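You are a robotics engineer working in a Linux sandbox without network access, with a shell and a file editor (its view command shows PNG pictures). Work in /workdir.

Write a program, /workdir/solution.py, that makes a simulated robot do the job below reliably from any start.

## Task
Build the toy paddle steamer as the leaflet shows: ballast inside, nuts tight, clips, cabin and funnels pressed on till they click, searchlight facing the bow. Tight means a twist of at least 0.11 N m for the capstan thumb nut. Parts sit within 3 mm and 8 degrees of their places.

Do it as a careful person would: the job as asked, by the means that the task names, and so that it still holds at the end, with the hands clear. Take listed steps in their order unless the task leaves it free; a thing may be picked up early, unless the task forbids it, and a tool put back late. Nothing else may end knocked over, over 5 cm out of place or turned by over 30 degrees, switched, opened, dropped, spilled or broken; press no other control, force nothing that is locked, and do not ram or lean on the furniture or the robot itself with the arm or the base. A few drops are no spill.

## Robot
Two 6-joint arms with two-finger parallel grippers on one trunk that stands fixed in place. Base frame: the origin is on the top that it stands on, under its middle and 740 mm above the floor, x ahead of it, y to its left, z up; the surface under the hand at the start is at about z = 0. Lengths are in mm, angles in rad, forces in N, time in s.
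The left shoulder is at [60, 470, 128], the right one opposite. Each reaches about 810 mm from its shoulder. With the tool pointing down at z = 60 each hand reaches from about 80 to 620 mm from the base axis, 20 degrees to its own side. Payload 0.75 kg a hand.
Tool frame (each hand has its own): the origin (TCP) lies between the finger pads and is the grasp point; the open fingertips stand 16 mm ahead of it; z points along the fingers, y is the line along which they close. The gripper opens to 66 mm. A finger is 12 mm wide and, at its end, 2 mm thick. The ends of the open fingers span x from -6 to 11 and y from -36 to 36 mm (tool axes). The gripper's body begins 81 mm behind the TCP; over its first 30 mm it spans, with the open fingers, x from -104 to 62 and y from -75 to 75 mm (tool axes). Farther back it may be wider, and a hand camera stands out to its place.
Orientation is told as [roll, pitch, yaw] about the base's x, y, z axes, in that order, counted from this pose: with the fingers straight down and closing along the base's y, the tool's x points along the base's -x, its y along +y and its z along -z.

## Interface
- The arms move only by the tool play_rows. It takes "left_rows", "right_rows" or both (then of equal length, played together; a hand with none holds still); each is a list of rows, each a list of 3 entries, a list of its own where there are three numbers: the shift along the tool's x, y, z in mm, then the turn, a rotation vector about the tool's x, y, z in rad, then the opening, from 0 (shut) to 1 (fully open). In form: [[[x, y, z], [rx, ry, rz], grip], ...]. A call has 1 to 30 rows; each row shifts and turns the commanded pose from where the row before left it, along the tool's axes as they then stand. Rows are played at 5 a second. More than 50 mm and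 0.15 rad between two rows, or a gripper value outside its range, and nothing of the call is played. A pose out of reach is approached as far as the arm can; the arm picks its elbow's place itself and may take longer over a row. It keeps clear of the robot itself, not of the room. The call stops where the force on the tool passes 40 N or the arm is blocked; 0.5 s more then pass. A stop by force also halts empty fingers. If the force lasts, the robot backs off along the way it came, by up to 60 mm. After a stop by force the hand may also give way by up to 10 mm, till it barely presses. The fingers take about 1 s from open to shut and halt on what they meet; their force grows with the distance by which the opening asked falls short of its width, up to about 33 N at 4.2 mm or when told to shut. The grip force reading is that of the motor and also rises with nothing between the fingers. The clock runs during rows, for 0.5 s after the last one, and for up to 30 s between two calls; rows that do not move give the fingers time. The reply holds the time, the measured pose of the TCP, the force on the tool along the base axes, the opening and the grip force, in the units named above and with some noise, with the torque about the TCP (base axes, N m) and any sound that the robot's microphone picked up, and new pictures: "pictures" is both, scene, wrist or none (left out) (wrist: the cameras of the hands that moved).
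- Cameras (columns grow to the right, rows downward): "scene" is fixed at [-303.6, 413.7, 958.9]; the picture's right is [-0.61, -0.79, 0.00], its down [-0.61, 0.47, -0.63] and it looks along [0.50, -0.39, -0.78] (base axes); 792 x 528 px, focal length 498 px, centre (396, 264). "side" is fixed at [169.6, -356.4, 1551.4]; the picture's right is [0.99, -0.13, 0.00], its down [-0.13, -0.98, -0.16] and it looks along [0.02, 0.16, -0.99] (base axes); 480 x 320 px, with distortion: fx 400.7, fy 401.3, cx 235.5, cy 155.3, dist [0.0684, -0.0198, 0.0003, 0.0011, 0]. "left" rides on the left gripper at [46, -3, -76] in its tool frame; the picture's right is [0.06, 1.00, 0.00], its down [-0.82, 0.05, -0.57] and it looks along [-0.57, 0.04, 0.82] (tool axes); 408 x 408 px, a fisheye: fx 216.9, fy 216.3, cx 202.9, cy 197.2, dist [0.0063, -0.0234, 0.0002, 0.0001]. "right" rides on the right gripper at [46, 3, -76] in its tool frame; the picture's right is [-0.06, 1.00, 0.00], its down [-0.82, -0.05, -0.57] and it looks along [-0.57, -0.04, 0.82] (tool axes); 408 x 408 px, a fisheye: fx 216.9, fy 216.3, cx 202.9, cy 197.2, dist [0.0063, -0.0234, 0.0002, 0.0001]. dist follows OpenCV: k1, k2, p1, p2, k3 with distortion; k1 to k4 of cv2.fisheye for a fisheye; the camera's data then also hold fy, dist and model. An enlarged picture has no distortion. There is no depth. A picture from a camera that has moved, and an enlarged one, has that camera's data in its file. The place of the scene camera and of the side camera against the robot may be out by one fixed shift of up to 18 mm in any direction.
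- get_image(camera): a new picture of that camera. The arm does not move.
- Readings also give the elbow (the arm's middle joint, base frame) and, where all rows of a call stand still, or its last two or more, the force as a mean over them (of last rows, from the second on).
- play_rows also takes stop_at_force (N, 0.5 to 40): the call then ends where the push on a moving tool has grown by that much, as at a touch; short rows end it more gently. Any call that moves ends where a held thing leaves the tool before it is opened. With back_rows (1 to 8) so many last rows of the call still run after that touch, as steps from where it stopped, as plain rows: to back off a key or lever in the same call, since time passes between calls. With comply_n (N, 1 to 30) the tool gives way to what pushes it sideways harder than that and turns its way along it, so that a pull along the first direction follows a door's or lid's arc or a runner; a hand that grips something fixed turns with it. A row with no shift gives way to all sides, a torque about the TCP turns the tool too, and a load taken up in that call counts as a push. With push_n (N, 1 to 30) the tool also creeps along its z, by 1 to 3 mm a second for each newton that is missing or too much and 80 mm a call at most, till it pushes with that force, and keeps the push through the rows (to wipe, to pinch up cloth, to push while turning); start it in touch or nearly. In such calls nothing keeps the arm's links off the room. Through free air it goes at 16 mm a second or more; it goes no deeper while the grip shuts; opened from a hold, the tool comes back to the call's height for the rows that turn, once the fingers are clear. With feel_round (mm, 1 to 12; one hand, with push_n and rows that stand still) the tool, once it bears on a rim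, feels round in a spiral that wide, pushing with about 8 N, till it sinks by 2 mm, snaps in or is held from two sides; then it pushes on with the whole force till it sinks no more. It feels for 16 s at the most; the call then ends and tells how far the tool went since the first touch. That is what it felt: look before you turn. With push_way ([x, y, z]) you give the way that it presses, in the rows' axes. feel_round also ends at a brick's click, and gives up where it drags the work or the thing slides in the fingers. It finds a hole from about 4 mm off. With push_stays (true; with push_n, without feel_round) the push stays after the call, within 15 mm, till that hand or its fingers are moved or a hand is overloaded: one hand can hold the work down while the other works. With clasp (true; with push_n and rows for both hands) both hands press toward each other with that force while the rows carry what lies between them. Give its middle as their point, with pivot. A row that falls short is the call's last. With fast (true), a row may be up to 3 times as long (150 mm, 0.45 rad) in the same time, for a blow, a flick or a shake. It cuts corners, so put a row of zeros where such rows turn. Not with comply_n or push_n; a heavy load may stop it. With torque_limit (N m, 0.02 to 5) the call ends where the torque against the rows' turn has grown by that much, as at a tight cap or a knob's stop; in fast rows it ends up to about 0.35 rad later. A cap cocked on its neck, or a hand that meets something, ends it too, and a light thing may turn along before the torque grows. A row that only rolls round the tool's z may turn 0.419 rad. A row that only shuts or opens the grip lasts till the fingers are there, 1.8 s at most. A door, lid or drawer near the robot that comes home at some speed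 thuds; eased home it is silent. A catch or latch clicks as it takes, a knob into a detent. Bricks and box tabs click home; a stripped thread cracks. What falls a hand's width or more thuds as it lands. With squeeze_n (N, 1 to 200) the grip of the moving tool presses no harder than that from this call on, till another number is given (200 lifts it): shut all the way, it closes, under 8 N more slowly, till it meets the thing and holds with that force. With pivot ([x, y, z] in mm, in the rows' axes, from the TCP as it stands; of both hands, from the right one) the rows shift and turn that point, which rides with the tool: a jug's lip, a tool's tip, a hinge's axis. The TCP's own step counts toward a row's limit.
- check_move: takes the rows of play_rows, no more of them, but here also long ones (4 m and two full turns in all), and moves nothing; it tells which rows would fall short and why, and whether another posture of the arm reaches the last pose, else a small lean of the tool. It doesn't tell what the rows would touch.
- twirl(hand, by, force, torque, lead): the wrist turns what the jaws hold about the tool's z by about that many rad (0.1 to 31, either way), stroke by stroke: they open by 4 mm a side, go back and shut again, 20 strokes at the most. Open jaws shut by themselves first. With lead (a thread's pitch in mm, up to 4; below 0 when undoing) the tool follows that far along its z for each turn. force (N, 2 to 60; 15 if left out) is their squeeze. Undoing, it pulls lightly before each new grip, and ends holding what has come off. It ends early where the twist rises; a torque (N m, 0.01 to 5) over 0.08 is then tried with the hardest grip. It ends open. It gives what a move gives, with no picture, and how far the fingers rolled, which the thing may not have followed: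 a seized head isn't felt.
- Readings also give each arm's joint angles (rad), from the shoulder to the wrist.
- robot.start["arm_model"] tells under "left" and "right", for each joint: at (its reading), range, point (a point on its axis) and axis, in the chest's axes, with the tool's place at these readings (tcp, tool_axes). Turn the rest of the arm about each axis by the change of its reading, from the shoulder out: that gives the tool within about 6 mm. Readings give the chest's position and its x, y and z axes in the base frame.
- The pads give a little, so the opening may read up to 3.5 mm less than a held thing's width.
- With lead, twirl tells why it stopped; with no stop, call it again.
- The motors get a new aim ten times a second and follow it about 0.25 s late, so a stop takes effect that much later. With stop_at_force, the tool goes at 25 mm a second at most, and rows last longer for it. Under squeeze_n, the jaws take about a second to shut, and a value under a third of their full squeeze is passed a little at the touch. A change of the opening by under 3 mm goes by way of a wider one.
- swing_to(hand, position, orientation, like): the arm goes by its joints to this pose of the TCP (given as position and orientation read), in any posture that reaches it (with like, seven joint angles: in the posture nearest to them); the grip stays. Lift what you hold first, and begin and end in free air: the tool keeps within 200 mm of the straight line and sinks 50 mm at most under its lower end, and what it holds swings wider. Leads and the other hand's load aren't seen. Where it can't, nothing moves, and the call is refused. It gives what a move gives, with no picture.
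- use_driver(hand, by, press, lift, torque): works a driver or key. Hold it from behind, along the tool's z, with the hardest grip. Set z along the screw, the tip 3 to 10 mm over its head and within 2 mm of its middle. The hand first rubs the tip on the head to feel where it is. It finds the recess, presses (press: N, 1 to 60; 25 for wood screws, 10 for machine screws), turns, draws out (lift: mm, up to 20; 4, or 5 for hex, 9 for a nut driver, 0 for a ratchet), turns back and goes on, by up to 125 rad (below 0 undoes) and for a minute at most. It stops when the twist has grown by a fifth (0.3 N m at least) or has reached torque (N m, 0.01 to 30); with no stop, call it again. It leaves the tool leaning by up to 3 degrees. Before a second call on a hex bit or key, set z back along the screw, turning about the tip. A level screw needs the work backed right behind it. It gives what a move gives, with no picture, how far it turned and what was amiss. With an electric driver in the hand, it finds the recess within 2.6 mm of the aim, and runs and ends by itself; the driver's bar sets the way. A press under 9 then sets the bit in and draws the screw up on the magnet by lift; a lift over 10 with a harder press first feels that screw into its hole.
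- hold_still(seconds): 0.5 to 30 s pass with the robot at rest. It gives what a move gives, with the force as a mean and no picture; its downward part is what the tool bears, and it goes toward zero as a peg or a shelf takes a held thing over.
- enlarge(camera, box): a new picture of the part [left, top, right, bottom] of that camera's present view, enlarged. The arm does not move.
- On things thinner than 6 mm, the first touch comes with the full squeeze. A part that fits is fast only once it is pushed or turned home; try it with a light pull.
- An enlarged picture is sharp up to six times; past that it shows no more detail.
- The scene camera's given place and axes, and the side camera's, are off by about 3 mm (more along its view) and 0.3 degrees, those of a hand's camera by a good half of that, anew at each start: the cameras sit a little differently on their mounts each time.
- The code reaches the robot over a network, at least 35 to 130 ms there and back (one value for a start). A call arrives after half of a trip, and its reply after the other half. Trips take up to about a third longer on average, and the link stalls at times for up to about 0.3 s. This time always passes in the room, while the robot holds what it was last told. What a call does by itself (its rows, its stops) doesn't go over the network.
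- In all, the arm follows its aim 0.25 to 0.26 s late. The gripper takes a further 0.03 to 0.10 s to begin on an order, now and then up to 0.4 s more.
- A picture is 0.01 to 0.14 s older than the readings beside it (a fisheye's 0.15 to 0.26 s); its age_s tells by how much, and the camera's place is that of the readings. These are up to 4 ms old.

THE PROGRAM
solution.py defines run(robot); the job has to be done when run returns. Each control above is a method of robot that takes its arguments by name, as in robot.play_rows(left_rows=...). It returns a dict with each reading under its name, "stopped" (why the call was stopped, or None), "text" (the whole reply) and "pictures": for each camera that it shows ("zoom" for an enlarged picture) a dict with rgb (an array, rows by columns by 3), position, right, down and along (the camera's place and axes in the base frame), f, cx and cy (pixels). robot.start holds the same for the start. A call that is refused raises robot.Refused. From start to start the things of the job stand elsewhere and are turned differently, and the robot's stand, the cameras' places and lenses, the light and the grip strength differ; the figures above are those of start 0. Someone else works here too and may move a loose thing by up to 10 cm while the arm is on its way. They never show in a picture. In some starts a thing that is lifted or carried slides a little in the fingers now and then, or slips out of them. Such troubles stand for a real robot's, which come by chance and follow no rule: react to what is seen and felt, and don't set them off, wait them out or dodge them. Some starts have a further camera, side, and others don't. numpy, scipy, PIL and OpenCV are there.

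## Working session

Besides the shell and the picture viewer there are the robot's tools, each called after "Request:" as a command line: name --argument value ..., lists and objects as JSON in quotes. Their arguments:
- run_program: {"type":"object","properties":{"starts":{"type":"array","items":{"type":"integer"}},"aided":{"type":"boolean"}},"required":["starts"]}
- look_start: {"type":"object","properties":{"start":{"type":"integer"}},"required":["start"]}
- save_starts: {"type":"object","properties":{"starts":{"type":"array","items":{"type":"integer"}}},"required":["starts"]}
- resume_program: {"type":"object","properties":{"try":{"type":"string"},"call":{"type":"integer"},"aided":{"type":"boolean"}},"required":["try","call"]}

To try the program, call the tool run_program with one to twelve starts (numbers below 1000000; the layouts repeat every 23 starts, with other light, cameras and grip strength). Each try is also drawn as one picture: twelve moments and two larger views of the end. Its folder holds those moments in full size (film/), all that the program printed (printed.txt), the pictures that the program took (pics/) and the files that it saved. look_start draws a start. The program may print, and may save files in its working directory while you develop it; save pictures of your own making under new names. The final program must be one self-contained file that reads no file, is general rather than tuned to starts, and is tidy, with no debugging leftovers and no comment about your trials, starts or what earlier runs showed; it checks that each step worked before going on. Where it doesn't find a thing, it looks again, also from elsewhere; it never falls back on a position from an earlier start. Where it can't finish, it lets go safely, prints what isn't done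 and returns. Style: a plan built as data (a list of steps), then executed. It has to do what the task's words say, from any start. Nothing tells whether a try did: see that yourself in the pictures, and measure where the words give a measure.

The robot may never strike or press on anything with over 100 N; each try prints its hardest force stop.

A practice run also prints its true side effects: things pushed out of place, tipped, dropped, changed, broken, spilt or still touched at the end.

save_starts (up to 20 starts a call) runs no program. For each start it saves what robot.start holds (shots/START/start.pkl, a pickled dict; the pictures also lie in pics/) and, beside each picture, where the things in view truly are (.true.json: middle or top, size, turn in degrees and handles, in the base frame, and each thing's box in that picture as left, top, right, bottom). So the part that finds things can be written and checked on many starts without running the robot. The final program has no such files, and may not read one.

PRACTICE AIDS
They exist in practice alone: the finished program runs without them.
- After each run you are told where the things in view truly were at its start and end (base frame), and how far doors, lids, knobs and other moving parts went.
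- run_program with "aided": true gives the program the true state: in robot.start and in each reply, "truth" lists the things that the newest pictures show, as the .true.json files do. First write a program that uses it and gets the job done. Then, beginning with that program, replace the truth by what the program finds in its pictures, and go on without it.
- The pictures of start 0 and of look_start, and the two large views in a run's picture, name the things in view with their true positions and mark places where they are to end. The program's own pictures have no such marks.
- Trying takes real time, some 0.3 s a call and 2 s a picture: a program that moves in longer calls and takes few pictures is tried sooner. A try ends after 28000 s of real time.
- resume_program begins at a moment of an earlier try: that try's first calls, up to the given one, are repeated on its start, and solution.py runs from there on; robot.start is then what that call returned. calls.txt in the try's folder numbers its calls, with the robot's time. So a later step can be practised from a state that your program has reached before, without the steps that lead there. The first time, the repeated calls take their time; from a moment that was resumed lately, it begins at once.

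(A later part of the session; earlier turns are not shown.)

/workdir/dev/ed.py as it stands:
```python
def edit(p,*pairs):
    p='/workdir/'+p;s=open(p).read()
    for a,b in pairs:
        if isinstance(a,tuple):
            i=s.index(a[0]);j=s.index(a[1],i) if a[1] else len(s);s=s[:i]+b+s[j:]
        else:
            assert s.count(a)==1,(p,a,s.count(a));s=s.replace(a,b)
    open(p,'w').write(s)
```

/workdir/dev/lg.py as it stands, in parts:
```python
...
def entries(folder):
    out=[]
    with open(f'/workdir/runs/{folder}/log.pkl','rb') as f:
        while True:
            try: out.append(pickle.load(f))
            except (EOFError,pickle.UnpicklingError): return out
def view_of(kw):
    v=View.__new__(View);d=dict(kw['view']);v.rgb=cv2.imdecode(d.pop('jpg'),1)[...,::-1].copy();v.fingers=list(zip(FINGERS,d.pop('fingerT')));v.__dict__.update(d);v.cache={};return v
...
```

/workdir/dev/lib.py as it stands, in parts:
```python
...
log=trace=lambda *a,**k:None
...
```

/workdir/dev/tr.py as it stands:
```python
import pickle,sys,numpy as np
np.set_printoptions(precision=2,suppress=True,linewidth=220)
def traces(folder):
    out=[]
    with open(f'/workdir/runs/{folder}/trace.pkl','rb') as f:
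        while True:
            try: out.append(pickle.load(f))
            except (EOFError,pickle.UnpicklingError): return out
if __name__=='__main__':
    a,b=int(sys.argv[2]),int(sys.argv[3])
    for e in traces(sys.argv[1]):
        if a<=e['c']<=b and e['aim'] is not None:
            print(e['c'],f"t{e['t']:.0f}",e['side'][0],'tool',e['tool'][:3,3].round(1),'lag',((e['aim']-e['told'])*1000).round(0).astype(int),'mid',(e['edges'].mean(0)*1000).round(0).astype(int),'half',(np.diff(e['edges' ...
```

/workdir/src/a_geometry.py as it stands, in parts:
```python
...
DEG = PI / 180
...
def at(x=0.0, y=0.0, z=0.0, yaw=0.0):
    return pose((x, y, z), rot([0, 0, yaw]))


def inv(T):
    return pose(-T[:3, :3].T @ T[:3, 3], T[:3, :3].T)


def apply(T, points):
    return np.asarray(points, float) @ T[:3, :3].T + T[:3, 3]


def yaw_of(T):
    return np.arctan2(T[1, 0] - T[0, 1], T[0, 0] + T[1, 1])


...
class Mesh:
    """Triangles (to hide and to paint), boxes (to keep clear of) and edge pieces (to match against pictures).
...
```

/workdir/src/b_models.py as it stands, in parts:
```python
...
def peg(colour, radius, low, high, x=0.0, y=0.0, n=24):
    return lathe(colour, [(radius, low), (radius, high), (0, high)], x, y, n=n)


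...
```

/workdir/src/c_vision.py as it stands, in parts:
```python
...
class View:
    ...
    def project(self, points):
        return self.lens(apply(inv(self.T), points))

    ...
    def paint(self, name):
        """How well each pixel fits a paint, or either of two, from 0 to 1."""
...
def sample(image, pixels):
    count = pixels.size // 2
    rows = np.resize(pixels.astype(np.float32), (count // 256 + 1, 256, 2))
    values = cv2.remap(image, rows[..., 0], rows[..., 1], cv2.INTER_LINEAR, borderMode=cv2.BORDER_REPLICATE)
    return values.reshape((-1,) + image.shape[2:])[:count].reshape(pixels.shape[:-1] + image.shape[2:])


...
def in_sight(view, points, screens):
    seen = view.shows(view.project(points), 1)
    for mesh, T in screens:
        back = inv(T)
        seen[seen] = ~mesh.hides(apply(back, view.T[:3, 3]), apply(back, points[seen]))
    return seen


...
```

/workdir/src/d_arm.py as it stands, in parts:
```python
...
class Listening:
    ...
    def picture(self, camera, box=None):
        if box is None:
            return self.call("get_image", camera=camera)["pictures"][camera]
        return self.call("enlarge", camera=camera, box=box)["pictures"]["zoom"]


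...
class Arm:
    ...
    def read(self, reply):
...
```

```bash
cd /workdir; sed -n '/^class Outline/,$p' src/c_vision.py; sed -n '/^Kind/,$p' src/b_models.py | head -60
```

```text
class Outline:
    """Points on the edges of posed bodies that a view can see, with their pixels and normals."""

    def __init__(self, view, bodies, screens=(), count=350):
        eye = view.T[:3, 3]
        start, run, piece, dent, rounding = [], [], [], [], []
        for mesh, T in bodies:
            sight = apply(inv(T), eye) - mesh.start
            left, right = np.sum(sight * mesh.left, axis=1) > 0, np.sum(sight * mesh.right, axis=1) > 0
            drawn = np.flatnonzero((left != right) | (mesh.sharp & left))
            start.append(apply(T, mesh.start[drawn]))
            run.append(mesh.run[drawn] @ T[:3, :3].T)
            piece.append(drawn)
            core = mesh.core[drawn]
            flank = unit(np.cross(sight[drawn], mesh.run[drawn]))
            flank *= -np.sign(np.sum(flank * core, axis=1))[:, None]
            dent.append((core + np.where((left != right)[drawn, None], flank, -unit(core))) @ T[:3, :3].T)
            rounding.append(np.full((len(drawn), 1), mesh.rounding))
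        start, run, piece, dent, rounding = (np.concatenate(v) for v in (start, run, piece, dent, rounding))
        a, b = view.project(start), view.project(start + run)
        length = norm(b - a) * (view.shows(a, -20) & view.shows(b, -20))
        total = np.r_[0, np.cumsum(length)]
        self.spacing = max(total[-1] / count, 2.0)
        marks = np.arange(self.spacing / 2, total[-1], self.spacing)
        i = np.searchsorted(total, marks) - 1
        part = (marks - total[i]) / length[i]
        points = start[i] + run[i] * part[:, None]
        rounded = points + dent[i] * rounding[i]
        pixels = view.project(rounded)
        seen = view.shows(pixels)
        for mesh, T in list(screens) + list(bodies):
            back = inv(T)
            seen[seen] = ~mesh.hides(apply(back, eye), apply(back, points[seen]))
        self.points, self.pixels = rounded[seen], pixels[seen]
        self.piece, self.part, self.dent = piece[i][seen], part[seen], dent[i][seen]
        self.along = unit(b - a)[i][seen]
        self.normals = self.along[:, ::-1] * [1, -1]

    def sides(self):
        """Which of eight ways each point faces, away from the middle."""
        outward = self.normals * np.sign(np.sum(self.normals * (self.pixels - self.pixels.mean(axis=0)), axis=1))[:, None]
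        return np.round(np.arctan2(outward[:, 1], outward[:, 0]) * 4 / PI).astype(int) % 8

    def contrasts(self, view, reach):
        """Offsets along each normal, and strengths, of the picture's strongest edges there."""
        steps = np.arange(-reach - 2, reach + 3)
        line = self.pixels[:, None] + self.normals[:, None] * steps[None, :, None]
        tones = sum(sample(view.tones, line + self.along[:, None] * k) for k in (-1.5, 0, 1.5)) / 3
        slope = norm(tones[:, 2:] - tones[:, :-2])
        before, here, after = slope[:, :-2], slope[:, 1:-1], slope[:, 2:]
        peak = here * ((here >= before) & (here > after))
        offset = steps[2:-2] + 0.5 * (before - after) / np.minimum(before - 2 * here + after, -1e-6)
        best = np.argsort(-peak, axis=1)[:, :4]
        return np.take_along_axis(offset, best, 1), np.take_along_axis(peak, best, 1)


def edge_weight(strength):
    return strength ** 2 / (strength ** 2 + 0.07 ** 2)


def pull(offsets, strengths, moved, blur):
    """Softly match each outline point to its edges: where it is drawn to, and how firmly."""
    like = edge_weight(strengths) * np.sqrt(strengths / (strengths.max(axis=1, keepdims=True) + 1e-9))
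    like = like * np.exp(-0.5 * np.minimum(((offsets - moved[:, None]) / blur) ** 2, 60))
    total = like.sum(axis=1)
    return np.sum(like * offsets, axis=1) / (total + 1e-12), total / (total + 0.25)


def motion_rows(view, outline, origin):
    """How far each outline point moves along its normal per step of its body about the origin."""
    grad = np.stack([np.sum((view.project(outline.points + 0.01 * e) - outline.pixels) * outline.normals, axis=1)
                     for e in np.eye(3)], axis=1) / 0.01
    return np.c_[grad, np.cross(outline.points - origin, grad)]


def firmness(xy, z, tilt, yaw):
    """Information matrix for these standard deviations (mm and degrees)."""
    return np.diag(1 / np.array([xy, xy, z, tilt * DEG, tilt * DEG, yaw * DEG]) ** 2)


def firmness_in(frame, origin, spreads):
    """Information about a body's origin, from standard deviations (mm and degrees) in another frame."""
    A = np.kron(np.eye(2), frame[:3, :3].T)
    A[:3, 3:] = frame[:3, :3].T @ np.cross(np.eye(3), frame[:3, 3] - origin).T
    A /= (np.array(spreads) * [1, 1, 1, DEG, DEG, DEG])[:, None]
    return A.T @ A


class Fit:
    """A body's pose T from the edges in some views, with its information.

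    support is the share of the outline that the pictures bear out; all_round weighs each of its sides alike.
    """

    def __init__(self, views, bodies, T, belief, prior=None, screens=(), reach=(3.0, 1.5, 0.8), count=350):
        prior = T if prior is None else prior
        self.support, self.all_round, self.seen, self.information = 0.0, 0.0, 0, np.zeros((6, 6))
        for width in reach:
            parts, sides = [], []
            for view in views:
                outline = Outline(view, [(mesh, T @ local) for mesh, local in bodies], screens, count)
                if len(outline.points) >= 8:
                    scale = view.scale(outline.points[np.argmin(norm(outline.points - view.T[:3, 3]))])
                    pixels = int(np.clip(np.ceil(width * scale), 3, 30))
                    parts.append((motion_rows(view, outline, T[:3, 3]), *outline.contrasts(view, pixels), pixels,
                                  np.hypot(0.35, 0.15 * scale), min(outline.spacing / 12, 1.0)))
                    sides.append(outline.sides())
            if not parts:
                break
            step, away = np.zeros(6), gap(T, prior)
            for share in (0.5, 0.4, 0.3, 0.25, 0.2, 0.2):
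                H, g, matches = np.zeros((6, 6)), np.zeros(6), []
                for J, offsets, strengths, pixels, noise, worth in parts:
                    aim, weight = pull(offsets, strengths, J @ step, max(share * pixels, 2 * noise))
                    matches.append(weight)
                    weight = weight * worth / noise ** 2
                    H += J.T @ (J * weight[:, None])
                    g += J.T @ (weight * aim)
                step = np.linalg.solve(H + belief, g + belief @ away)
            T = nudged(T, step)
            matches = np.concatenate(matches)
            self.support, self.seen, self.information = float(matches.mean() / 0.8), len(matches), H
            sides = np.concatenate(sides)
            shares = [matches[sides == side] for side in range(8)]
            self.all_round = float(np.mean([share.mean() for share in shares if len(share) > 0.02 * len(sides)]) / 0.8)
        self.T = T


def alone(mesh):
    return [(mesh, np.eye(4))]


def edge_maps(view):
    """Edge strength in eight directions."""
    if "edges" not in view.cache:
        gx, gy = (cv2.Sobel(view.tones, cv2.CV_32F, *order) / 4 for order in ((1, 0), (0, 1)))
        xx, xy, yy = (np.sum(a * b, axis=2) for a, b in ((gx, gx), (gx, gy), (gy, gy)))
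        view.cache["edges"] = maps = []
        for c, s in np.float32(circle(1, 16)[:8]):
            facing = np.maximum(c * c * xx + 2 * c * s * xy + s * s * yy, 0)
            maps.append(cv2.GaussianBlur(edge_weight(np.sqrt(facing)) * (facing / (xx + yy + 1e-9)) ** 3, (0, 0), 0.7))
    return view.cache["edges"]


def facing_spots(view, mesh, T, count):
    """Points on a body's faces that are turned to the camera, with their paints."""
    sight = unit(apply(inv(T), view.T[:3, 3]) - mesh.spots)
    chosen = np.flatnonzero(np.sum(sight * mesh.spot_normals, axis=1) > np.linspace(0, 7, len(sight)) % 1)[:count]
    return apply(T, mesh.spots[chosen]), mesh.spot_paint[chosen]


def in_sight(view, points, screens):
    seen = view.shows(view.project(points), 1)
    for mesh, T in screens:
        back = inv(T)
        seen[seen] = ~mesh.hides(apply(back, view.T[:3, 3]), apply(back, points[seen]))
    return seen


def paint_match(view, mesh, T, screens=()):
    """How well the picture shows the body's paints, and which share of the body is in sight."""
    points, paints = facing_spots(view, mesh, T, 80)
    seen = in_sight(view, points, screens)
    if not seen.any():
        return 0.0, 0.0
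    pixels, paints = view.project(points[seen]), paints[seen]
    total = sum(sample(view.paint(name), pixels[paints == name]).sum() for name in set(paints))
    return float(total / len(pixels)), float(seen.mean())


def spill(view, mesh, T, paint):
    """How much of the picture just outside the body has this paint too."""
    pixels = view.project(apply(T, mesh.points))
    ways = circle(1, 32)
    halo = pixels[np.argmax(pixels @ ways.T, axis=0)] + ways * 3 * view.scale(T[:3, 3])
    return float(sample(view.paint(paint), (halo + np.roll(halo, 1, axis=0)) / 2).mean())


def slide(view, mesh, poses, radius, peaks=1, rivals=1):
    """Slide poses level by up to radius (mm). For each peak of edge and paint match, the best (score, pose)."""
    middle, grain = apply(poses[0], mesh.middle), max(mesh.radius / 25, 0.8)
    view = view.crop(middle, radius + mesh.radius).shrunk(grain * view.scale(middle))
    r = int(min(radius * view.scale(middle), 100)) + 1
    maps = dict(enumerate(edge_maps(view)), **{name: view.paint(name) for name in set(mesh.spot_paint)})
    maps = {key: np.pad(image, 2 * r) for key, image in maps.items()}

    def mean_shifted(keys, pixels):
        inside = view.shows(pixels, -r)
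        cells = np.round(pixels[inside]).astype(int) + r
        return sum((maps[key][v:v + 2 * r + 1, u:u + 2 * r + 1] for key, (u, v) in zip(keys[inside], cells)),
                   np.zeros((2 * r + 1, 2 * r + 1), np.float32)) / max(len(cells), 0.6 * len(pixels), 8)

    wide = copy.copy(view)
    wide.centre, wide.size = view.centre + r, view.size + 2 * r
    scores = []
    for T in poses:
        outline = Outline(wide, [(mesh, T)], count=120)
        bins = np.round(np.arctan2(outline.normals[:, 1], outline.normals[:, 0]) * 8 / PI).astype(int) % 8
        points, paints = facing_spots(view, mesh, T, 40)
        scores.append(mean_shifted(bins, outline.pixels - r) * (0.2 + 0.8 * mean_shifted(paints, view.project(points))))
    scores, found = np.array(scores), []
    near = int(min(0.5 * mesh.radius, 30) * view.scale(middle)) + 1
    for _ in range(peaks):
        v, u = np.unravel_index(np.argmax(scores.max(axis=0)), scores.shape[1:])
        low = np.maximum([v - near, u - near], 0)
        patch, rank = scores[:, low[0]:v + near + 1, low[1]:u + near + 1], []
        best = patch.max(axis=(1, 2))
        tops = np.flatnonzero((best >= np.roll(best, 1)) & (best >= np.roll(best, -1)))
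        for k in tops[np.argsort(-best[tops])][:rivals]:
            moved = (low + np.unravel_index(np.argmax(patch[k]), patch[k].shape))[::-1] - r
            centre = apply(poses[k], mesh.middle)
            shift = view.on_level(view.project(centre) + moved, centre[2]) - centre
            rank.append((float(best[k]), pose(poses[k][:3, 3] + shift, poses[k][:3, :3])))
        found.append(rank)
        patch[:] = 0
    return found
```

```bash
cd /workdir; cat dev/h3.py dev/h4.py dev/c2.py dev/k1.py dev/k2.py; grep -n "pennant\|searchlight\|\"clip\"" src/b_models.py
```

```text
import sys;sys.path.insert(0,'/workdir/dev')
from lg import *
ims=[]
def prior(kw):
    ih=inv(kw['tool'])@kw['T'];m=np.array(kw['moved']);return kw['tool']@pose(ih[:3,3]-m[:3],rot(-m[3:])@ih[:3,:3])
if __name__=='__main__':
  for f,n in (('023_start18',390),('022_start8',478)):
    e=entries(f);kw=e[n][1];v=view_of(kw);k=400/v.size[0]
    ims.append(picture('close',e[n-3][1],400))
    for T in (prior(kw),kw['T']): ims.append(picture('held',{**kw,'T':T},400))
    ims.append(picture('held',kw,400,lines=False))
  cv2.imwrite('pics/m.png',np.vstack([np.hstack([cv2.resize(i,(400,400)) for i in ims[k:k+4]]) for k in (0,4)])[...,::-1])
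import sys,types,time;sys.path.insert(0,'/workdir/dev')
from h3 import *
import lg
got=[]
def logit(tag,**kw): got.append(kw)
lg.log=logit
def redo(kw,T):
    arm=types.SimpleNamespace(tool=kw['tool']);job=types.SimpleNamespace(holder=arm,held=Thing(kw['name'],T),in_hand=inv(kw['tool'])@T)
    Workplace.see_held(job,view_of(kw));return got[-1]
if __name__=='__main__':
  for f in sorted(os.listdir('runs')):
    if f[:3] in('022','023') and f not in('023_start12',):
        for i,(tag,kw) in enumerate(entries(f)):
            if tag=='held' and (kw['support'][0]!=kw['support'][1] or (kw['name'] in('pennant','searchlight') and kw['support'][0]<.93)):
                r=redo(kw,prior(kw));print(f[2:],i,kw['name'],np.round(kw['support'],2),np.round(kw['moved'],2),'->',np.round(r['support'],2),np.round(r['moved'],2))
import sys,re,os;sys.path.insert(0,'/workdir/dev')
from tr import *
# tool drift (tool x,y; z) from trim onwards for a step
run,steps=sys.argv[1],[int(x) for x in sys.argv[2].split(',')]
for f in sorted(os.listdir('runs')):
    if f[:3]!=run: continue
    es={e['c']:e for e in traces(f)};txt=open(f'runs/{f}/log.txt').read()
    for k in steps:
        m=re.search(rf'== step {k} .*?(?=== step|\Z)',txt,re.S)
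        if not m: continue
        t=re.search(r'c(\d+) trim',m[0]);b=re.search(r'trim.*?c(\d+) boat .*?moved=\[([^\]]*)\]',m[0],re.S);s=re.search(r'seat .*across=(\S+)',m[0])
        if not t or not b: continue
        c0=int(t[1]);T0=es[c0]['tool'];x=T0[:3,0]*[1,1,0];x/=np.linalg.norm(x);y=np.cross([0,0,-1],x)
        snaps=[int(c) for c in re.findall(r'heard: snap.* (\d+)',m[0])]
        out=[]
        for c in range(c0+1,int(b[1])-3):
            if c in es:
                d=es[c]['tool'][:3,3]+12*es[c]['tool'][:3,2]-T0[:3,3]-12*T0[:3,2];out.append(f"{'*' if c in snaps else ''}({d@x:.1f},{d@y:.1f},{d[2]:.0f})")
        mv=np.array(eval(b[2]))[:3]
        print(f[9:],k,es[c0]['side'][0],f"{np.linalg.norm(T0[:2,3]-[60,470*(1 if es[c0]['side']=='left' else -1)]):.0f}",*out[:6],f'boat {mv@x:.1f},{mv@y:.1f} across',s and s[1])
import sys,types,pickle;sys.path.insert(0,'/workdir/dev')
from lg import *
def scene_of(folder,shot=0):
    folder='/workdir/runs/'+folder
    n=sorted(int(os.path.basename(p)[:-10]) for p in glob.glob(folder+'/pics/*_scene.png'))[shot]
    job=Builder(types.SimpleNamespace(start=pickle.load(open(f'{folder}/start.pkl','rb'))))
    f=Fake(folder,n);job.robot.robot=f;f.Refused=KeyError;job.park=lambda a:None
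    for a in job.arms: a.told=job.parking(a)-a.offsets
    return job,job.scene_view()
if __name__=='__main__':
    print(sorted(os.path.basename(p) for p in glob.glob('/workdir/runs/024_start36/pics/*_scene.png')))
    job,scene=scene_of('024_start36',int(sys.argv[1]))
    hs=hunt(scene,'hull',[],scene.fingers,(np.array([300,0]),260))
    for h in hs: print(h.T[:3,3],yaw_of(h.T)/DEG,h.score)
    T=at(334,94,0,1*DEG);print('true',judge(scene,'hull',T,scene.fingers,0).score,paint_match(scene,MESHES['hull'],T,scene.fingers))
    seeds=places_to_try(scene,'hull',[],scene.fingers,(np.array([300,0]),260));print(len(seeds),seeds.min(0),seeds.max(0))
    s=scene.shrunk(3);im=draw(s,[(MESHES['hull'],T)]+s.fingers if hasattr(s,'fingers') else [],[],1)
    for u in s.project(seeds): cv2.circle(im,tuple(int(x) for x in u),1,(255,255,0),-1)
    cv2.imwrite('/workdir/pics/m.png',im[...,::-1])
import sys,types,pickle;sys.path.insert(0,'/workdir/dev')
from lg import *
paths=sorted(glob.glob('runs/02[234]_start*/start.pkl'))+sorted(glob.glob('shots/*/start.pkl'))
seen=set();grid=np.array([(x,y,30) for x in range(170,481,30) for y in range(-200,201,30)],float)
for p in paths:
    st=pickle.load(open(p,'rb'));v=View(st['pictures']['scene']);key=tuple(v.T[:3,3].round(-1))
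    if key in seen: continue
    seen.add(key);job=Builder(types.SimpleNamespace(start=st));arm=job.arms[int(v.T[1,3]<0)];out=[]
    for dx,dy,z in ((240,-10,280),(240,60,280),(330,50,230),(420,50,230),(420,-10,280),(200,-170,280),(60,-250,300),(150,-230,230)):
        arm.told=arm.chain.solve(pose(arm.chain.shoulder*[1,1,0]+[dx,dy*np.sign(arm.chain.shoulder[1]),z],DOWNWARD))
        out.append(1-in_sight(v,grid,arm.links()).mean())
    if out[0]>0.02 or len(seen)<4: print(p.split('/')[1],v.T[:3,3].round(),np.round(out,2),'side' in st['pictures'])
print(len(seen),np.min(list(seen),0),np.max(list(seen),0))
65:def searchlight_mesh():
113:    "searchlight": searchlight_mesh(),
115:    "clip": Mesh(block("yellow", 28, 16, 12.4, 16), *[block("yellow", 3.2, 16, 0, 12.4, x) for x in (-12.4, 12.4)],
126:    "pennant": Mesh(tube("red", 6, 3, 0, 17.6), prism("red", np.array([[-5.8, 2.4], [-5.8, 16.5], [-29, 9.7]]), -0.6, 0.6,
174:    "searchlight": Kind("yellow", 1, 21, 10, 5, SQUARELY),
175:    "clip": Kind("yellow", 2, 28, 11, 5, (90, 270), count=2),
180:    "pennant": Kind("red", 1, 12, 12, 5),
```

```bash
cd /workdir; sed -n '60,75p;108,182p' src/b_models.py; python3 dev/lg.py 024_start19 428 431 024_start24 426 024_start26 389 398 w=1500; grep -n "pennant" runs/024_start19/log.txt | cut -c1-230 | tail -12
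```

```text
    star = np.tile([1, 0.918, 0.88, 0.918], 8)[:, None] * circle(1, 32)
    return Mesh(loft("yellow", (circle(10.3, 32), 0), (circle(10.3, 32), 8.2), (12.8 * star, 13), (10.5 * star, 13),
                     (circle(6.6, 32), 9), (circle(6.6, 32), 0), (circle(10.3, 32), 0)))


def searchlight_mesh():
    lamp = lathe(["yellow"] * 5 + ["lens"], [(0, -10.5), (4.6, -10.5), (8.6, -5.3), (8.6, 8.2), (9.6, 8.2), (9.6, 10.6), (0, 10.6)],
                 place=pose((0, 0, 21), rot([0, PI / 2, 0])))
    return Mesh(lathe("yellow", [(0, 0), (10.5, 0), (10.5, 13.4), (0, 13.4)]), lamp)


def tray_mesh(*holders):
    levels = [(302, 272, 8, 0), (302, 272, 8, 9), (292, 262, 4, 9), (292, 262, 4, 4)]
    tray = Mesh(loft("grey", *[(rounded(*size), z) for *size, z in levels], (rounded(0, 0, 0), 4)), *holders, rounding=1.5)
    rims = [[(x - a, y - b, 0), (x + a, y + b, 10)]
            for x, y, a, b in ((148, 0, 3, 136), (-148, 0, 3, 136), (0, 133, 151, 3), (0, -133, 151, 3))]
    "hull": hull_mesh(),
    "deck": deck_mesh(),
    "cabin": cabin_mesh(),
    "paddle wheel": wheel_mesh(),
    "crown": crown_mesh(),
    "searchlight": searchlight_mesh(),
    "ballast": Mesh(block(["steel", "any", "steel"], 80, 30, 0, 16), rounding=1.5),
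    "clip": Mesh(block("yellow", 28, 16, 12.4, 16), *[block("yellow", 3.2, 16, 0, 12.4, x) for x in (-12.4, 12.4)],
                 rounding=0.6),
    "life ring": Mesh(lathe("orange or white", np.c_[10.2 + 3.8 * np.cos(TORUS), 3.8 + 3.8 * np.sin(TORUS)], n=32)),
    "nut": Mesh(lathe("black", [(0, 0), (8.7, 0), (8.7, 15), (12, 15), (12, 25), (6, 26.5), (0, 27)])),
    "funnel": Mesh(lathe(["black", "black", "red", "black", "black", "black", "black"],
                         [(0, 0), (9, 0), (9, 46), (9, 56), (9, 66), (5.8, 66), (5.8, 75), (0, 75)])),
    "wheelhouse": Mesh(loft("white", (SQUARE[0], 0), (SQUARE[0], 28), (SQUARE[1], 28), (SQUARE[1], 0), (SQUARE[0], 0)),
                       *[w for k in range(4) for w in windows(2, 15.5, 11, 11, 17, 18, k * PI / 2)], rounding=0.8),
    "roof": Mesh(block("red", 29, 29, 0, 6), block("red", 44, 44, 6, 11), peg("red", 7, 11, 21), rounding=1.2),
    "mast": Mesh(lathe("brown", [(0, 0), (6, 0), (6, 50), (4, 50), (4, 82), (2.5, 82), (2.5, 104), (0, 104)])),
    "basket": Mesh(lathe("green", [(4.5, 0), (13, 0), (13, 14), (11.2, 14), (11.2, 3.3), (4.5, 3.3), (4.5, 0)], n=32)),
    "pennant": Mesh(tube("red", 6, 3, 0, 17.6), prism("red", np.array([[-5.8, 2.4], [-5.8, 16.5], [-29, 9.7]]), -0.6, 0.6,
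                                                       place=pose(axes=rot([PI / 2, 0, 0])))),
    "hull tray": tray_mesh(*[block("grey", 40, 3, 4, 9, -62, y) for y in (60, 101)],
                           *[peg("grey", 2.5, 4, 12, -60, y, n=12) for y in (-18, -88)]),
    "fittings tray": tray_mesh(*[peg("grey", r, 4, z, x, y, n=16) for x, y, r, z in (
        (-35, 96, 8.5, 16), (-35, 32, 8.5, 16), (-35, -32, 7, 14), (-35, -96, 4, 14), (-105, -96, 2.5, 18),
        (-105, 96, 9, 11), (-105, 32, 9, 11), (35, -96, 10, 17))]),
    "leaflet": leaflet_mesh(),
}
POLE = Mesh(peg("black", 54, 0, 100, n=12), block("black", 170, 180, 630, 770, -115),
            lathe("black", [(28, 0), (28, 660), (0, 660)], place=pose((0, 0, 50), rot([0, -15 * DEG, 0])), n=12))
LINKS = [Mesh(peg("black", 115, -128, -100, n=12), peg("black", 85, -100, 50, n=12)), Mesh(block("black", 125, 125, -30, 330, -25)),
         Mesh(block("black", 95, 115, -30, 340)), Mesh(block("black", 190, 165, -230, -72, -18), block("black", 70, 140, -72, 20))]
FINGERS = finger_mesh(1), finger_mesh(-1)
FINGERTIPS = fingertip_mesh(1), fingertip_mesh(-1)
FINGER_LENGTH = 16.7
BOW_HOLE, CLIP_LINE = 59.2, -174.5   # along the deck
ROUND_HOLE = Mesh(tube("tan", 30, 3.55, 0, 4))
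PEEPHOLE = Mesh(tube("tan", 30, 3.25, 0, 4))
STUD_TIP = Mesh(lathe("steel", [(2.9, -14), (2.9, -1.1), (1.85, 0), (0, 0)]))


class Kind:
    """How a kind of thing is told and gripped.

    order is that of its symmetry about z (0 if round). The jaws close over its width, along its y turned by
    each of the yaws; they touch it at the height, that deep behind the fingertips.
    """

    def __init__(self, paint, order, width=0.0, height=0.0, deep=5.0, yaws=(0, 180), count=1, perch=0.0):
        self.paint, self.order, self.count, self.perch = paint, order, count, perch
        self.width, self.height, self.deep, self.yaws = width, height, deep, np.array(yaws) * DEG


ANY, SQUARELY = range(0, 360, 15), (0, 90, 180, 270)
KINDS = {
    "hull": Kind("blue", 1),
    "leaflet": Kind("white", 1),
    "hull tray": Kind("grey", 1),
    "fittings tray": Kind("grey", 1),
    "deck": Kind("tan", 1, 46.5, 10.5, 4.5),
    "cabin": Kind("white", 1, 54.7, 24, 8),
    "paddle wheel": Kind("red", 2, 46, 52, 8),
    "funnel": Kind("red", 0, 18, 50, 8, ANY, count=2),
    "wheelhouse": Kind("white", 4, 36, 21, 6, SQUARELY),
    "roof": Kind("red", 4, 44, 9, 4.5, SQUARELY),
    "ballast": Kind("steel", 2, 30, 12, 5),
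    "mast": Kind("brown", 0, 12, 42, 7, ANY),
    "searchlight": Kind("yellow", 1, 21, 10, 5, SQUARELY),
    "clip": Kind("yellow", 2, 28, 11, 5, (90, 270), count=2),
    "crown": Kind("yellow", 8, 25, 11, 6, range(0, 360, 45), count=2),
    "nut": Kind("black", 0, 24, 20, 7, ANY, count=2),
    "basket": Kind("green", 0, 26, 9, 5, ANY),
    "life ring": Kind("orange", 0, 28, 3.8, 3.8, ANY, count=2, perch=7.0),
    "pennant": Kind("red", 1, 12, 12, 5),
}
PARTS = [name for name, kind in KINDS.items() if kind.width]
31:[('hull', [318.0, -79.0], 1.0), ('leaflet', [523.0, -55.0], 1.0), ('hull tray', [345.0, 266.0], 1.0), ('fittings tray', [347.0, -412.0], 1.0), ('deck', [428.0, 266.0], 0.83), ('cabin', [197.0, -182.0], 0.81), ('funnel', [381.0,
520:== step 19 pennant call 1135 t 1721 cpu 87
521:#426 t1721 c1135 plan name=pennant cost=120.82 lean=0.0 yaw=0.0 side=right at=[616.93,-333.42,0.26] relay=None
522:#427 t1726 c1137 locate name=pennant score=0.89 moved=[0.26,0.71,2.39,0.0,0.0,-0.01]
523:#428 t1730 c1140 close name=pennant score=0.95 moved=[0.01,-0.91,2.09,0.01,0.01,0.0]
524:#429 t1739 c1146 grip name=pennant width=11.3 miss=[0.19,0.62,2.37,0.0,-0.0,-0.0] shift=[1.93,0.08,-0.15,0.01,-0.01,0.01]
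526:#431 t1749 c1151 held name=pennant support=[0.65,0.65] seen=260 moved=[1.12,-1.1,0.38,0.01,0.01,0.13]
527:#432 t1749 c1151 mouth name=mast support=0.95 seen=170 moved=[0.29,0.53,0.24,-0.02,0.0,-0.0] hname=pennant
528:#433 t1757 c1156 held name=pennant support=[0.67,0.67] seen=249 moved=[0.47,0.8,0.06,-0.01,0.01,0.09]
529:#434 t1757 c1156 mouth name=mast support=0.99 seen=78 moved=[0.39,1.13,-0.16,-0.04,-0.01,0.0] hname=pennant
531:#436 t1770 c1165 dip name=pennant miss=[-0.15,-0.21,-10.83,-1.02,1.44,0.25]
534:#439 t1780 c1173 seat name=pennant support=0.75 paint=0.71 across=0.91 along=-4.56 turn=[-1.74,-0.31,-6.85]
```

View /workdir/pics/m.png

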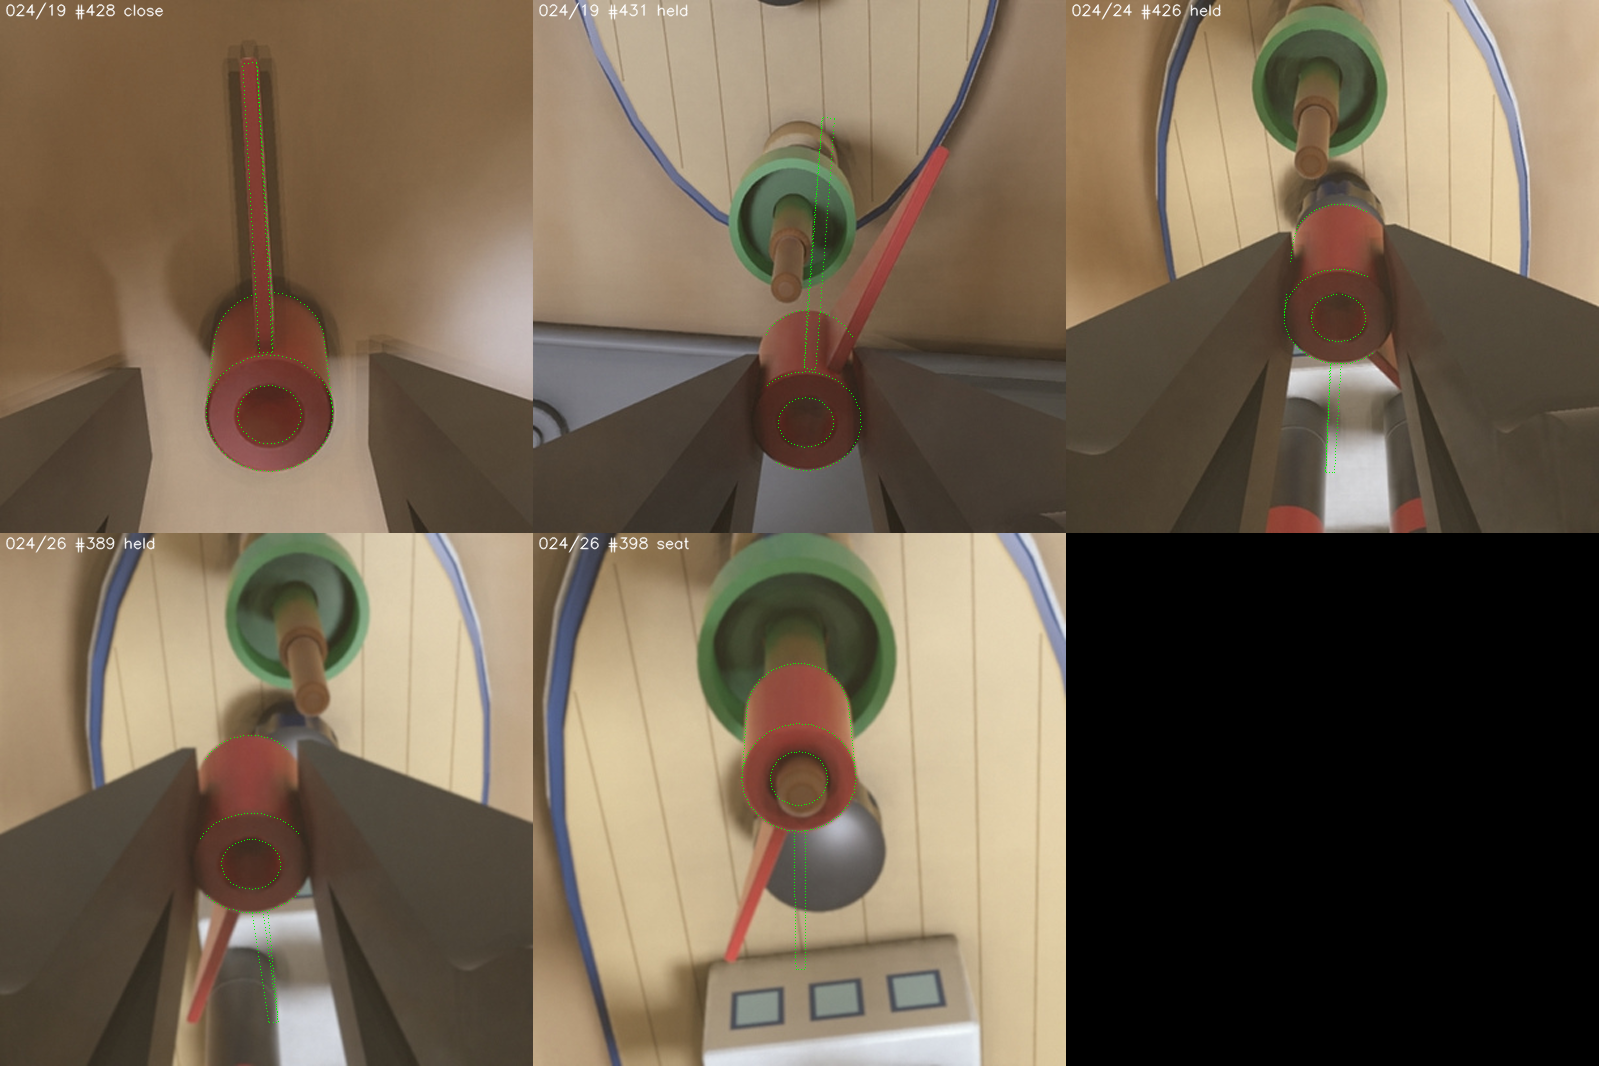

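```bash
cd /workdir; cat > /tmp/e1.py <<'EOF'
import sys;sys.path.insert(0,'/workdir/dev')
from ed import edit
edit('src/b_models.py',
 ('STUD_TIP = Mesh(', 'FLAG = np.array([(-x, 0, 9.6 + share * (29 - x) * 0.26) for x in np.arange(8, 28, 1.0) for share in (-0.9, 0, 0.9)])\nSTUD_TIP = Mesh('))
edit('src/c_vision.py',
 ('def spill(', '''def flag_turned(view, T, screens, span):
    """The pennant's pose T, turned about its tube by up to span degrees to where the picture shows its flag."""
    turns = np.arange(-span, span + 1) * DEG
    points = np.array([apply(T @ at(yaw=turn), FLAG) for turn in turns])
    tube = Mesh(peg("red", 6.5, 0, 18))
    seen = in_sight(view, points.reshape(-1, 3), list(screens) + [(tube, T)]).reshape(len(turns), -1)
    red = np.mean(seen * (sample(view.paint("red"), view.project(points)) - 0.4), axis=1)
    return T @ at(yaw=turns[np.argmax(np.convolve(red, [1, 2, 3, 2, 1], "same") - 0.5 * np.abs(turns))])


def spill('''))
EOF
python3 /tmp/e1.py; cat dev/lib.py | head -20; cat > dev/h5.py <<'EOF'
import sys;sys.path.insert(0,'/workdir/dev')
from h3 import *
ims=[]
for f in sorted(os.listdir('runs')):
    if f[:3] in('022','023','024') and os.path.exists(f'runs/{f}/log.pkl') and 'name=pennant support' in open(f'runs/{f}/log.txt').read():
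        o=[]
        for i,(tag,kw) in enumerate(entries(f)):
            if tag in('held','seat') and kw['name']=='pennant':
                v=view_of(kw);T=kw['T'];t=flag_turned(v,T,v.fingers,70 if tag=='held' else 180)
                a=yaw_of(inv(T)@t)/DEG;o.append(f"{tag[0]}{i}:{a:.0f}")
                if abs(a)>3: ims.append(picture(tag,{**kw,'T':t},260));cv2.putText(ims[-1],f'{f[1:3]}/{f[9:]} {i} {a:.0f}',(5,15),0,.5,(255,255,255),1)
        print(f,*o)
ims=ims[:18];ims+=[ims[0]*0]*(-len(ims)%6)
cv2.imwrite('pics/m.png',np.vstack([np.hstack([cv2.resize(i,(260,260)) for i in ims[k:k+6]]) for k in range(0,len(ims),6)])[...,::-1])
EOF
python3 dev/h5.py
```

```text
import sys,pickle,json,glob,os
sys.path.insert(0,'/workdir/dev')
for _f in sorted(glob.glob('/workdir/src/*.py')): exec(compile(open(_f).read(),_f,'exec'))
from mont import montage
log=trace=lambda *a,**k:None
np.set_printoptions(precision=2,suppress=True,linewidth=170)
def loadpic(path):
    d=json.load(open(path.replace('.png','.json')));d['rgb']=cv2.imread(path)[...,::-1].copy();return View(d)
def draw(view,bodies,screens=(),k=1,im=None,col=(0,255,0),count=900):
    if im is None: im=cv2.resize(np.ascontiguousarray(view.rgb),None,fx=k,fy=k,interpolation=cv2.INTER_CUBIC)
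    o=Outline(view,bodies,screens,count)
    for u,v in (o.pixels+.5)*k-.5:
        u=int(round(u));v=int(round(v))
        if 0<=v<im.shape[0] and 0<=u<im.shape[1]: im[v,u]=col
    return im
def ortho(view,T,x0,x1,y0,y1,z,res=.25,grid=10):
    X,Y=np.meshgrid(np.arange(x0,x1,res),np.arange(y1,y0,-res))
    uv=view.project(apply(T,np.stack([X,Y,np.full_like(X,z)],-1))).astype(np.float32)
    im=cv2.remap(np.ascontiguousarray(view.rgb),uv[...,0],uv[...,1],cv2.INTER_CUBIC)
    if grid:
022_start10 h407:0 h409:0 s415:0
022_start8 h478:0 h480:0 s487:0
023_start11 h473:0 h475:0 s481:0
023_start14 h449:0 h451:0 s457:0
023_start15 h393:0 h395:0 s401:0
023_start16 h454:0 h456:0 s462:0
023_start17 h401:0 h403:0 s409:0
023_start18 h390:0 h392:0 h399:0 h401:0 s408:-57 s410:-38 s412:180
023_start9 h419:0 h421:0 s427:0
024_start19 h431:-24 h433:-17 s439:-11
024_start24 h426:32 h428:25 s434:22
024_start25 h437:0 h439:0 s445:0
024_start26 h389:-19 h391:-19 s398:-17
024_start28 h387:0 h389:0 s395:0
024_start31 h423:-3 h425:0 s432:0
024_start46 h428:0 h430:0 s436:0
```

View /workdir/pics/m.png

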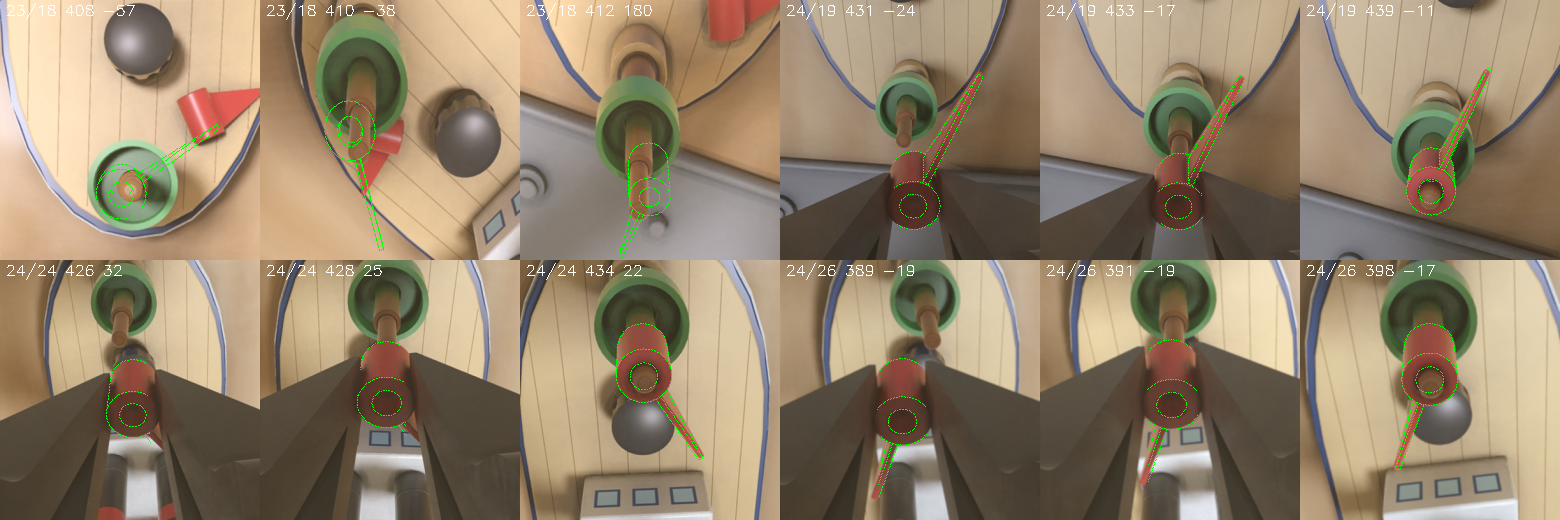

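```bash
cd /workdir; python3 dev/c2.py 024 2,3 | cut -c1-170; python3 dev/st.py 024 step=2,3 | cut -c1-260
```

```text
19 2 l 499 (0.9,0.3,-12) *(1.0,0.1,-15) (1.1,0.2,-15) boat 0.0,1.1 across 0.32
19 3 l 464 (0.6,1.1,-13) *(0.4,1.4,-15) (0.4,1.5,-15) boat 0.3,0.8 across 0.33
24 2 l 432 (1.0,-0.2,-12) (2.8,0.6,-16) (3.2,0.3,-16) (3.3,0.1,-17) (3.8,-0.2,-17) (3.6,-0.3,-16) boat -0.2,-0.3 across 3.15
24 3 l 375 (0.5,1.2,-14) *(1.6,3.4,-17) (1.5,3.6,-16) boat 0.9,3.4 across 0.83
25 2 l 440 (0.3,-0.4,-15) *(0.1,-0.8,-16) (0.0,-1.0,-16) boat -0.2,-0.9 across 0.52
25 3 l 384 (1.0,0.9,-13) *(1.0,0.9,-14) (1.0,0.8,-14) boat 0.3,-0.0 across 1.43
26 2 l 465 (0.9,0.1,-15) *(0.7,-0.0,-16) (-1.2,-2.2,-14) boat -1.1,-2.4 across 0.4
26 3 l 407 *(0.4,0.6,-15) (0.3,0.5,-15) (0.2,0.6,-15) boat -0.0,0.4 across 0.38
27 2 l 446 (2.7,1.8,-15) *(2.9,1.7,-17) (2.8,1.8,-17) boat 0.2,1.1 across 0.44
27 3 l 400 (-0.4,0.9,-15) *(-0.0,0.8,-17) (0.1,0.5,-17) boat -0.1,0.4 across 0.88
28 2 l 479 (2.0,0.7,-18) *(1.7,0.3,-19) (1.7,0.3,-19) boat -0.5,-0.6 across 0.39
28 3 l 422 (-0.4,0.6,-15) *(0.3,0.6,-17) (0.2,0.5,-17) boat -0.1,0.4 across 0.96
29 2 l 433 (2.0,1.7,-15) *(2.5,1.7,-18) (2.7,2.1,-17) boat 0.6,0.5 across 0.4
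29 3 l 371 (3.0,1.1,-9) (7.2,2.4,-14) (8.1,2.6,-14) (9.8,3.0,-14) (10.8,4.0,-15) (12.2,4.8,-16) boat -1.5,5.4 across 3.12
30 2 r 292 (1.4,-1.8,-11) (2.5,-5.6,-14) (2.8,-6.2,-15) (2.4,-6.9,-16) (3.1,-7.8,-16) (2.9,-7.4,-15) boat 1.3,-5.2 across 3.83
31 2 r 534 *(0.3,2.5,-23) (0.3,2.5,-24) (0.6,3.8,-23) boat -0.2,1.9 across 1.98
31 3 l 620 (2.3,0.3,-12) (3.8,0.0,-18) (4.6,0.6,-19) (5.5,0.7,-20) (7.0,1.8,-21) (8.3,1.7,-21) boat -4.6,3.0 across 4.19
33 2 r 363 (-0.4,0.0,-11) (-2.3,2.2,-14) (-3.3,4.3,-17) (-3.1,4.5,-17) (-3.8,5.8,-18) (-3.0,5.1,-17) boat -1.4,4.2 across 4.11
46 2 l 491 (-0.2,0.5,-15) *(-0.2,0.2,-16) (-0.3,0.1,-15) boat -0.5,0.5 across 0.45
46 3 l 446 (0.5,0.8,-15) *(0.4,0.4,-16) (0.4,0.3,-16) boat 0.3,-0.1 across 0.73
2 port clip
   19 L0/0 L1/10 |t9:1.4 (-0.2,1.1,-8) SNAP p-0.1 S[0.97 0.3 2.3 4]
   24 L1/-10 |t0:0.2 (-0.7,-0.6,-8) p-0.4 p-0.6 S[0.98 3.1 -1.3 0] S[0.99 3.9 0.5 1] S[0.97 4.4 3.1 9] !Trouble('the port clip does not sit') L0/0 L0/0 L0/0 L0/0 |t3:0.3 (2.6,-0.6,-9) SNAP p-0.0 S[0.99 2.1 1.0 16] S[0.97 0.5 2.9 5]
   25 L0/0 |t5:0.2 (0.2,-0.7,-10) SNAP p-0.6 S[0.98 0.5 1.2 2]
   26 L0/0 |t1:0.2 (-0.7,-0.4,-10) SNAP p-0.1 S[0.95 0.4 0.9 3]
   27 L0/0 |t3:0.5 (-2.0,1.6,-10) SNAP p-0.8 S[0.96 0.4 1.6 4]
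   28 L0/0 |t1:0.3 (-1.1,0.1,-11) SNAP p-0.4 S[0.97 0.4 1.9 5]
   29 L0/0 |t4:0.5 (-1.8,0.7,-8) SNAP p0.0 S[0.97 0.4 1.7 4]
   30 R4/-20 |t4:0.5 (-1.1,-1.6,-9) p-0.5 p-1.8 S[0.94 3.8 -2.5 2] S[0.69 2.0 7.0 10] S[0.58 2.3 3.2 16] !Trouble('the port clip does not sit') R0/0 R0/0 !Missing('the clip is not where it was') R8/40 |t4:0.3 (-1.9,-0.8,-3) (-3.5,-2.2,-5) p8.0 p6.4 SNAP |t3:0.
   31 L9/10> L9/10> STOP:the force on the tool  R0/0 R0/0 R0/0 |t4:0.3 SNAP (0.3,1.4,-10) p1.2 S[0.97 2.0 -0.0 13] S[0.94 0.4 0.6 5]
   33 R7/30 |t3:0.4 (0.6,0.1,-9) p-0.6 p-4.2 S[0.98 4.1 -0.0 4] S[0.55 2.0 9.8 0] S[0.85 3.4 -43.0 8] !Trouble('the port clip does not sit') R0/0 !Missing('the clip is not where it was') L8/0> L8/0> R0/0 |t7:0.5 (0.8,0.9,3) (1.7,2.1,1) (3.3,1.8,2) |t6:0.4 SNAP
   46 L0/0 |t2:0.4 (0.1,0.3,-10) SNAP p0.1 S[0.96 0.5 1.1 3]
3 starboard clip
   19 L2/10 |t5:0.3 (-0.1,0.3,-8) SNAP p1.0 S[0.93 0.3 1.6 3]
   24 L1/0 |t2:0.2 (-0.3,0.5,-9) SNAP p-0.4 S[0.95 0.8 1.6 4]
   25 L1/10 |t2:0.4 (-0.3,0.3,-9) SNAP p0.9 S[0.99 1.4 -0.0 10] S[0.99 0.4 -0.8 3]
   26 L0/0 L1/10 |t2:0.4 SNAP (-0.0,0.3,-10) p1.5 S[0.92 0.4 1.5 3]
   27 R8/0> L0/0 |t3:0.5 (0.2,0.1,-10) SNAP p-0.6 S[0.95 0.9 2.2 4]
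   28 L0/0 |t4:0.4 (0.4,0.3,-10) SNAP p-0.8 S[0.96 1.0 1.6 4]
   29 L1/10 |t5:0.4 (-2.2,0.8,-5) p1.2 p0.5 S[0.70 3.1 12.9 1] S[0.72 2.1 14.6 8] S[0.69 4.3 -1.2 13] !Trouble('the starboard clip does not sit') L0/0 !Missing('the clip is not where it was') L1/-10 L1/-10 !Missing('the clip is not where it was') L1/10 L1/10 |
   30 !Trouble('no clip has been found') !Trouble('no clip has been found') !Trouble('no clip has been found') !Trouble('no clip has been found') R0/0 !Missing('the clip is not where it was') !Trouble('no clip has been found') R10/10 !Missing('the clip is not 
   31 L5/-20 |t3:0.5 (-1.6,0.8,-6) p-2.2 p-4.3 S[0.94 4.2 -3.7 3] S[0.53 2.5 -4.3 16] S[0.93 4.1 -1.6 4] !Trouble('the starboard clip does not sit') R1/10 |t8:0.7 SNAP (0.0,0.7,-10) p2.9 S[0.96 1.0 -1.4 2]
   33 !Trouble('no clip has been found') R1/0 !Missing('the clip is not where it was') !Trouble('no clip has been found') !Trouble('no clip has been found') R466/-20 !Trouble('no grip on the clip has room') R466/-20 !Trouble('no grip on the clip has room') R46
   46 L0/0 |t1:0.3 (-0.5,0.4,-10) SNAP p-0.4 S[0.95 0.7 1.8 4]
```

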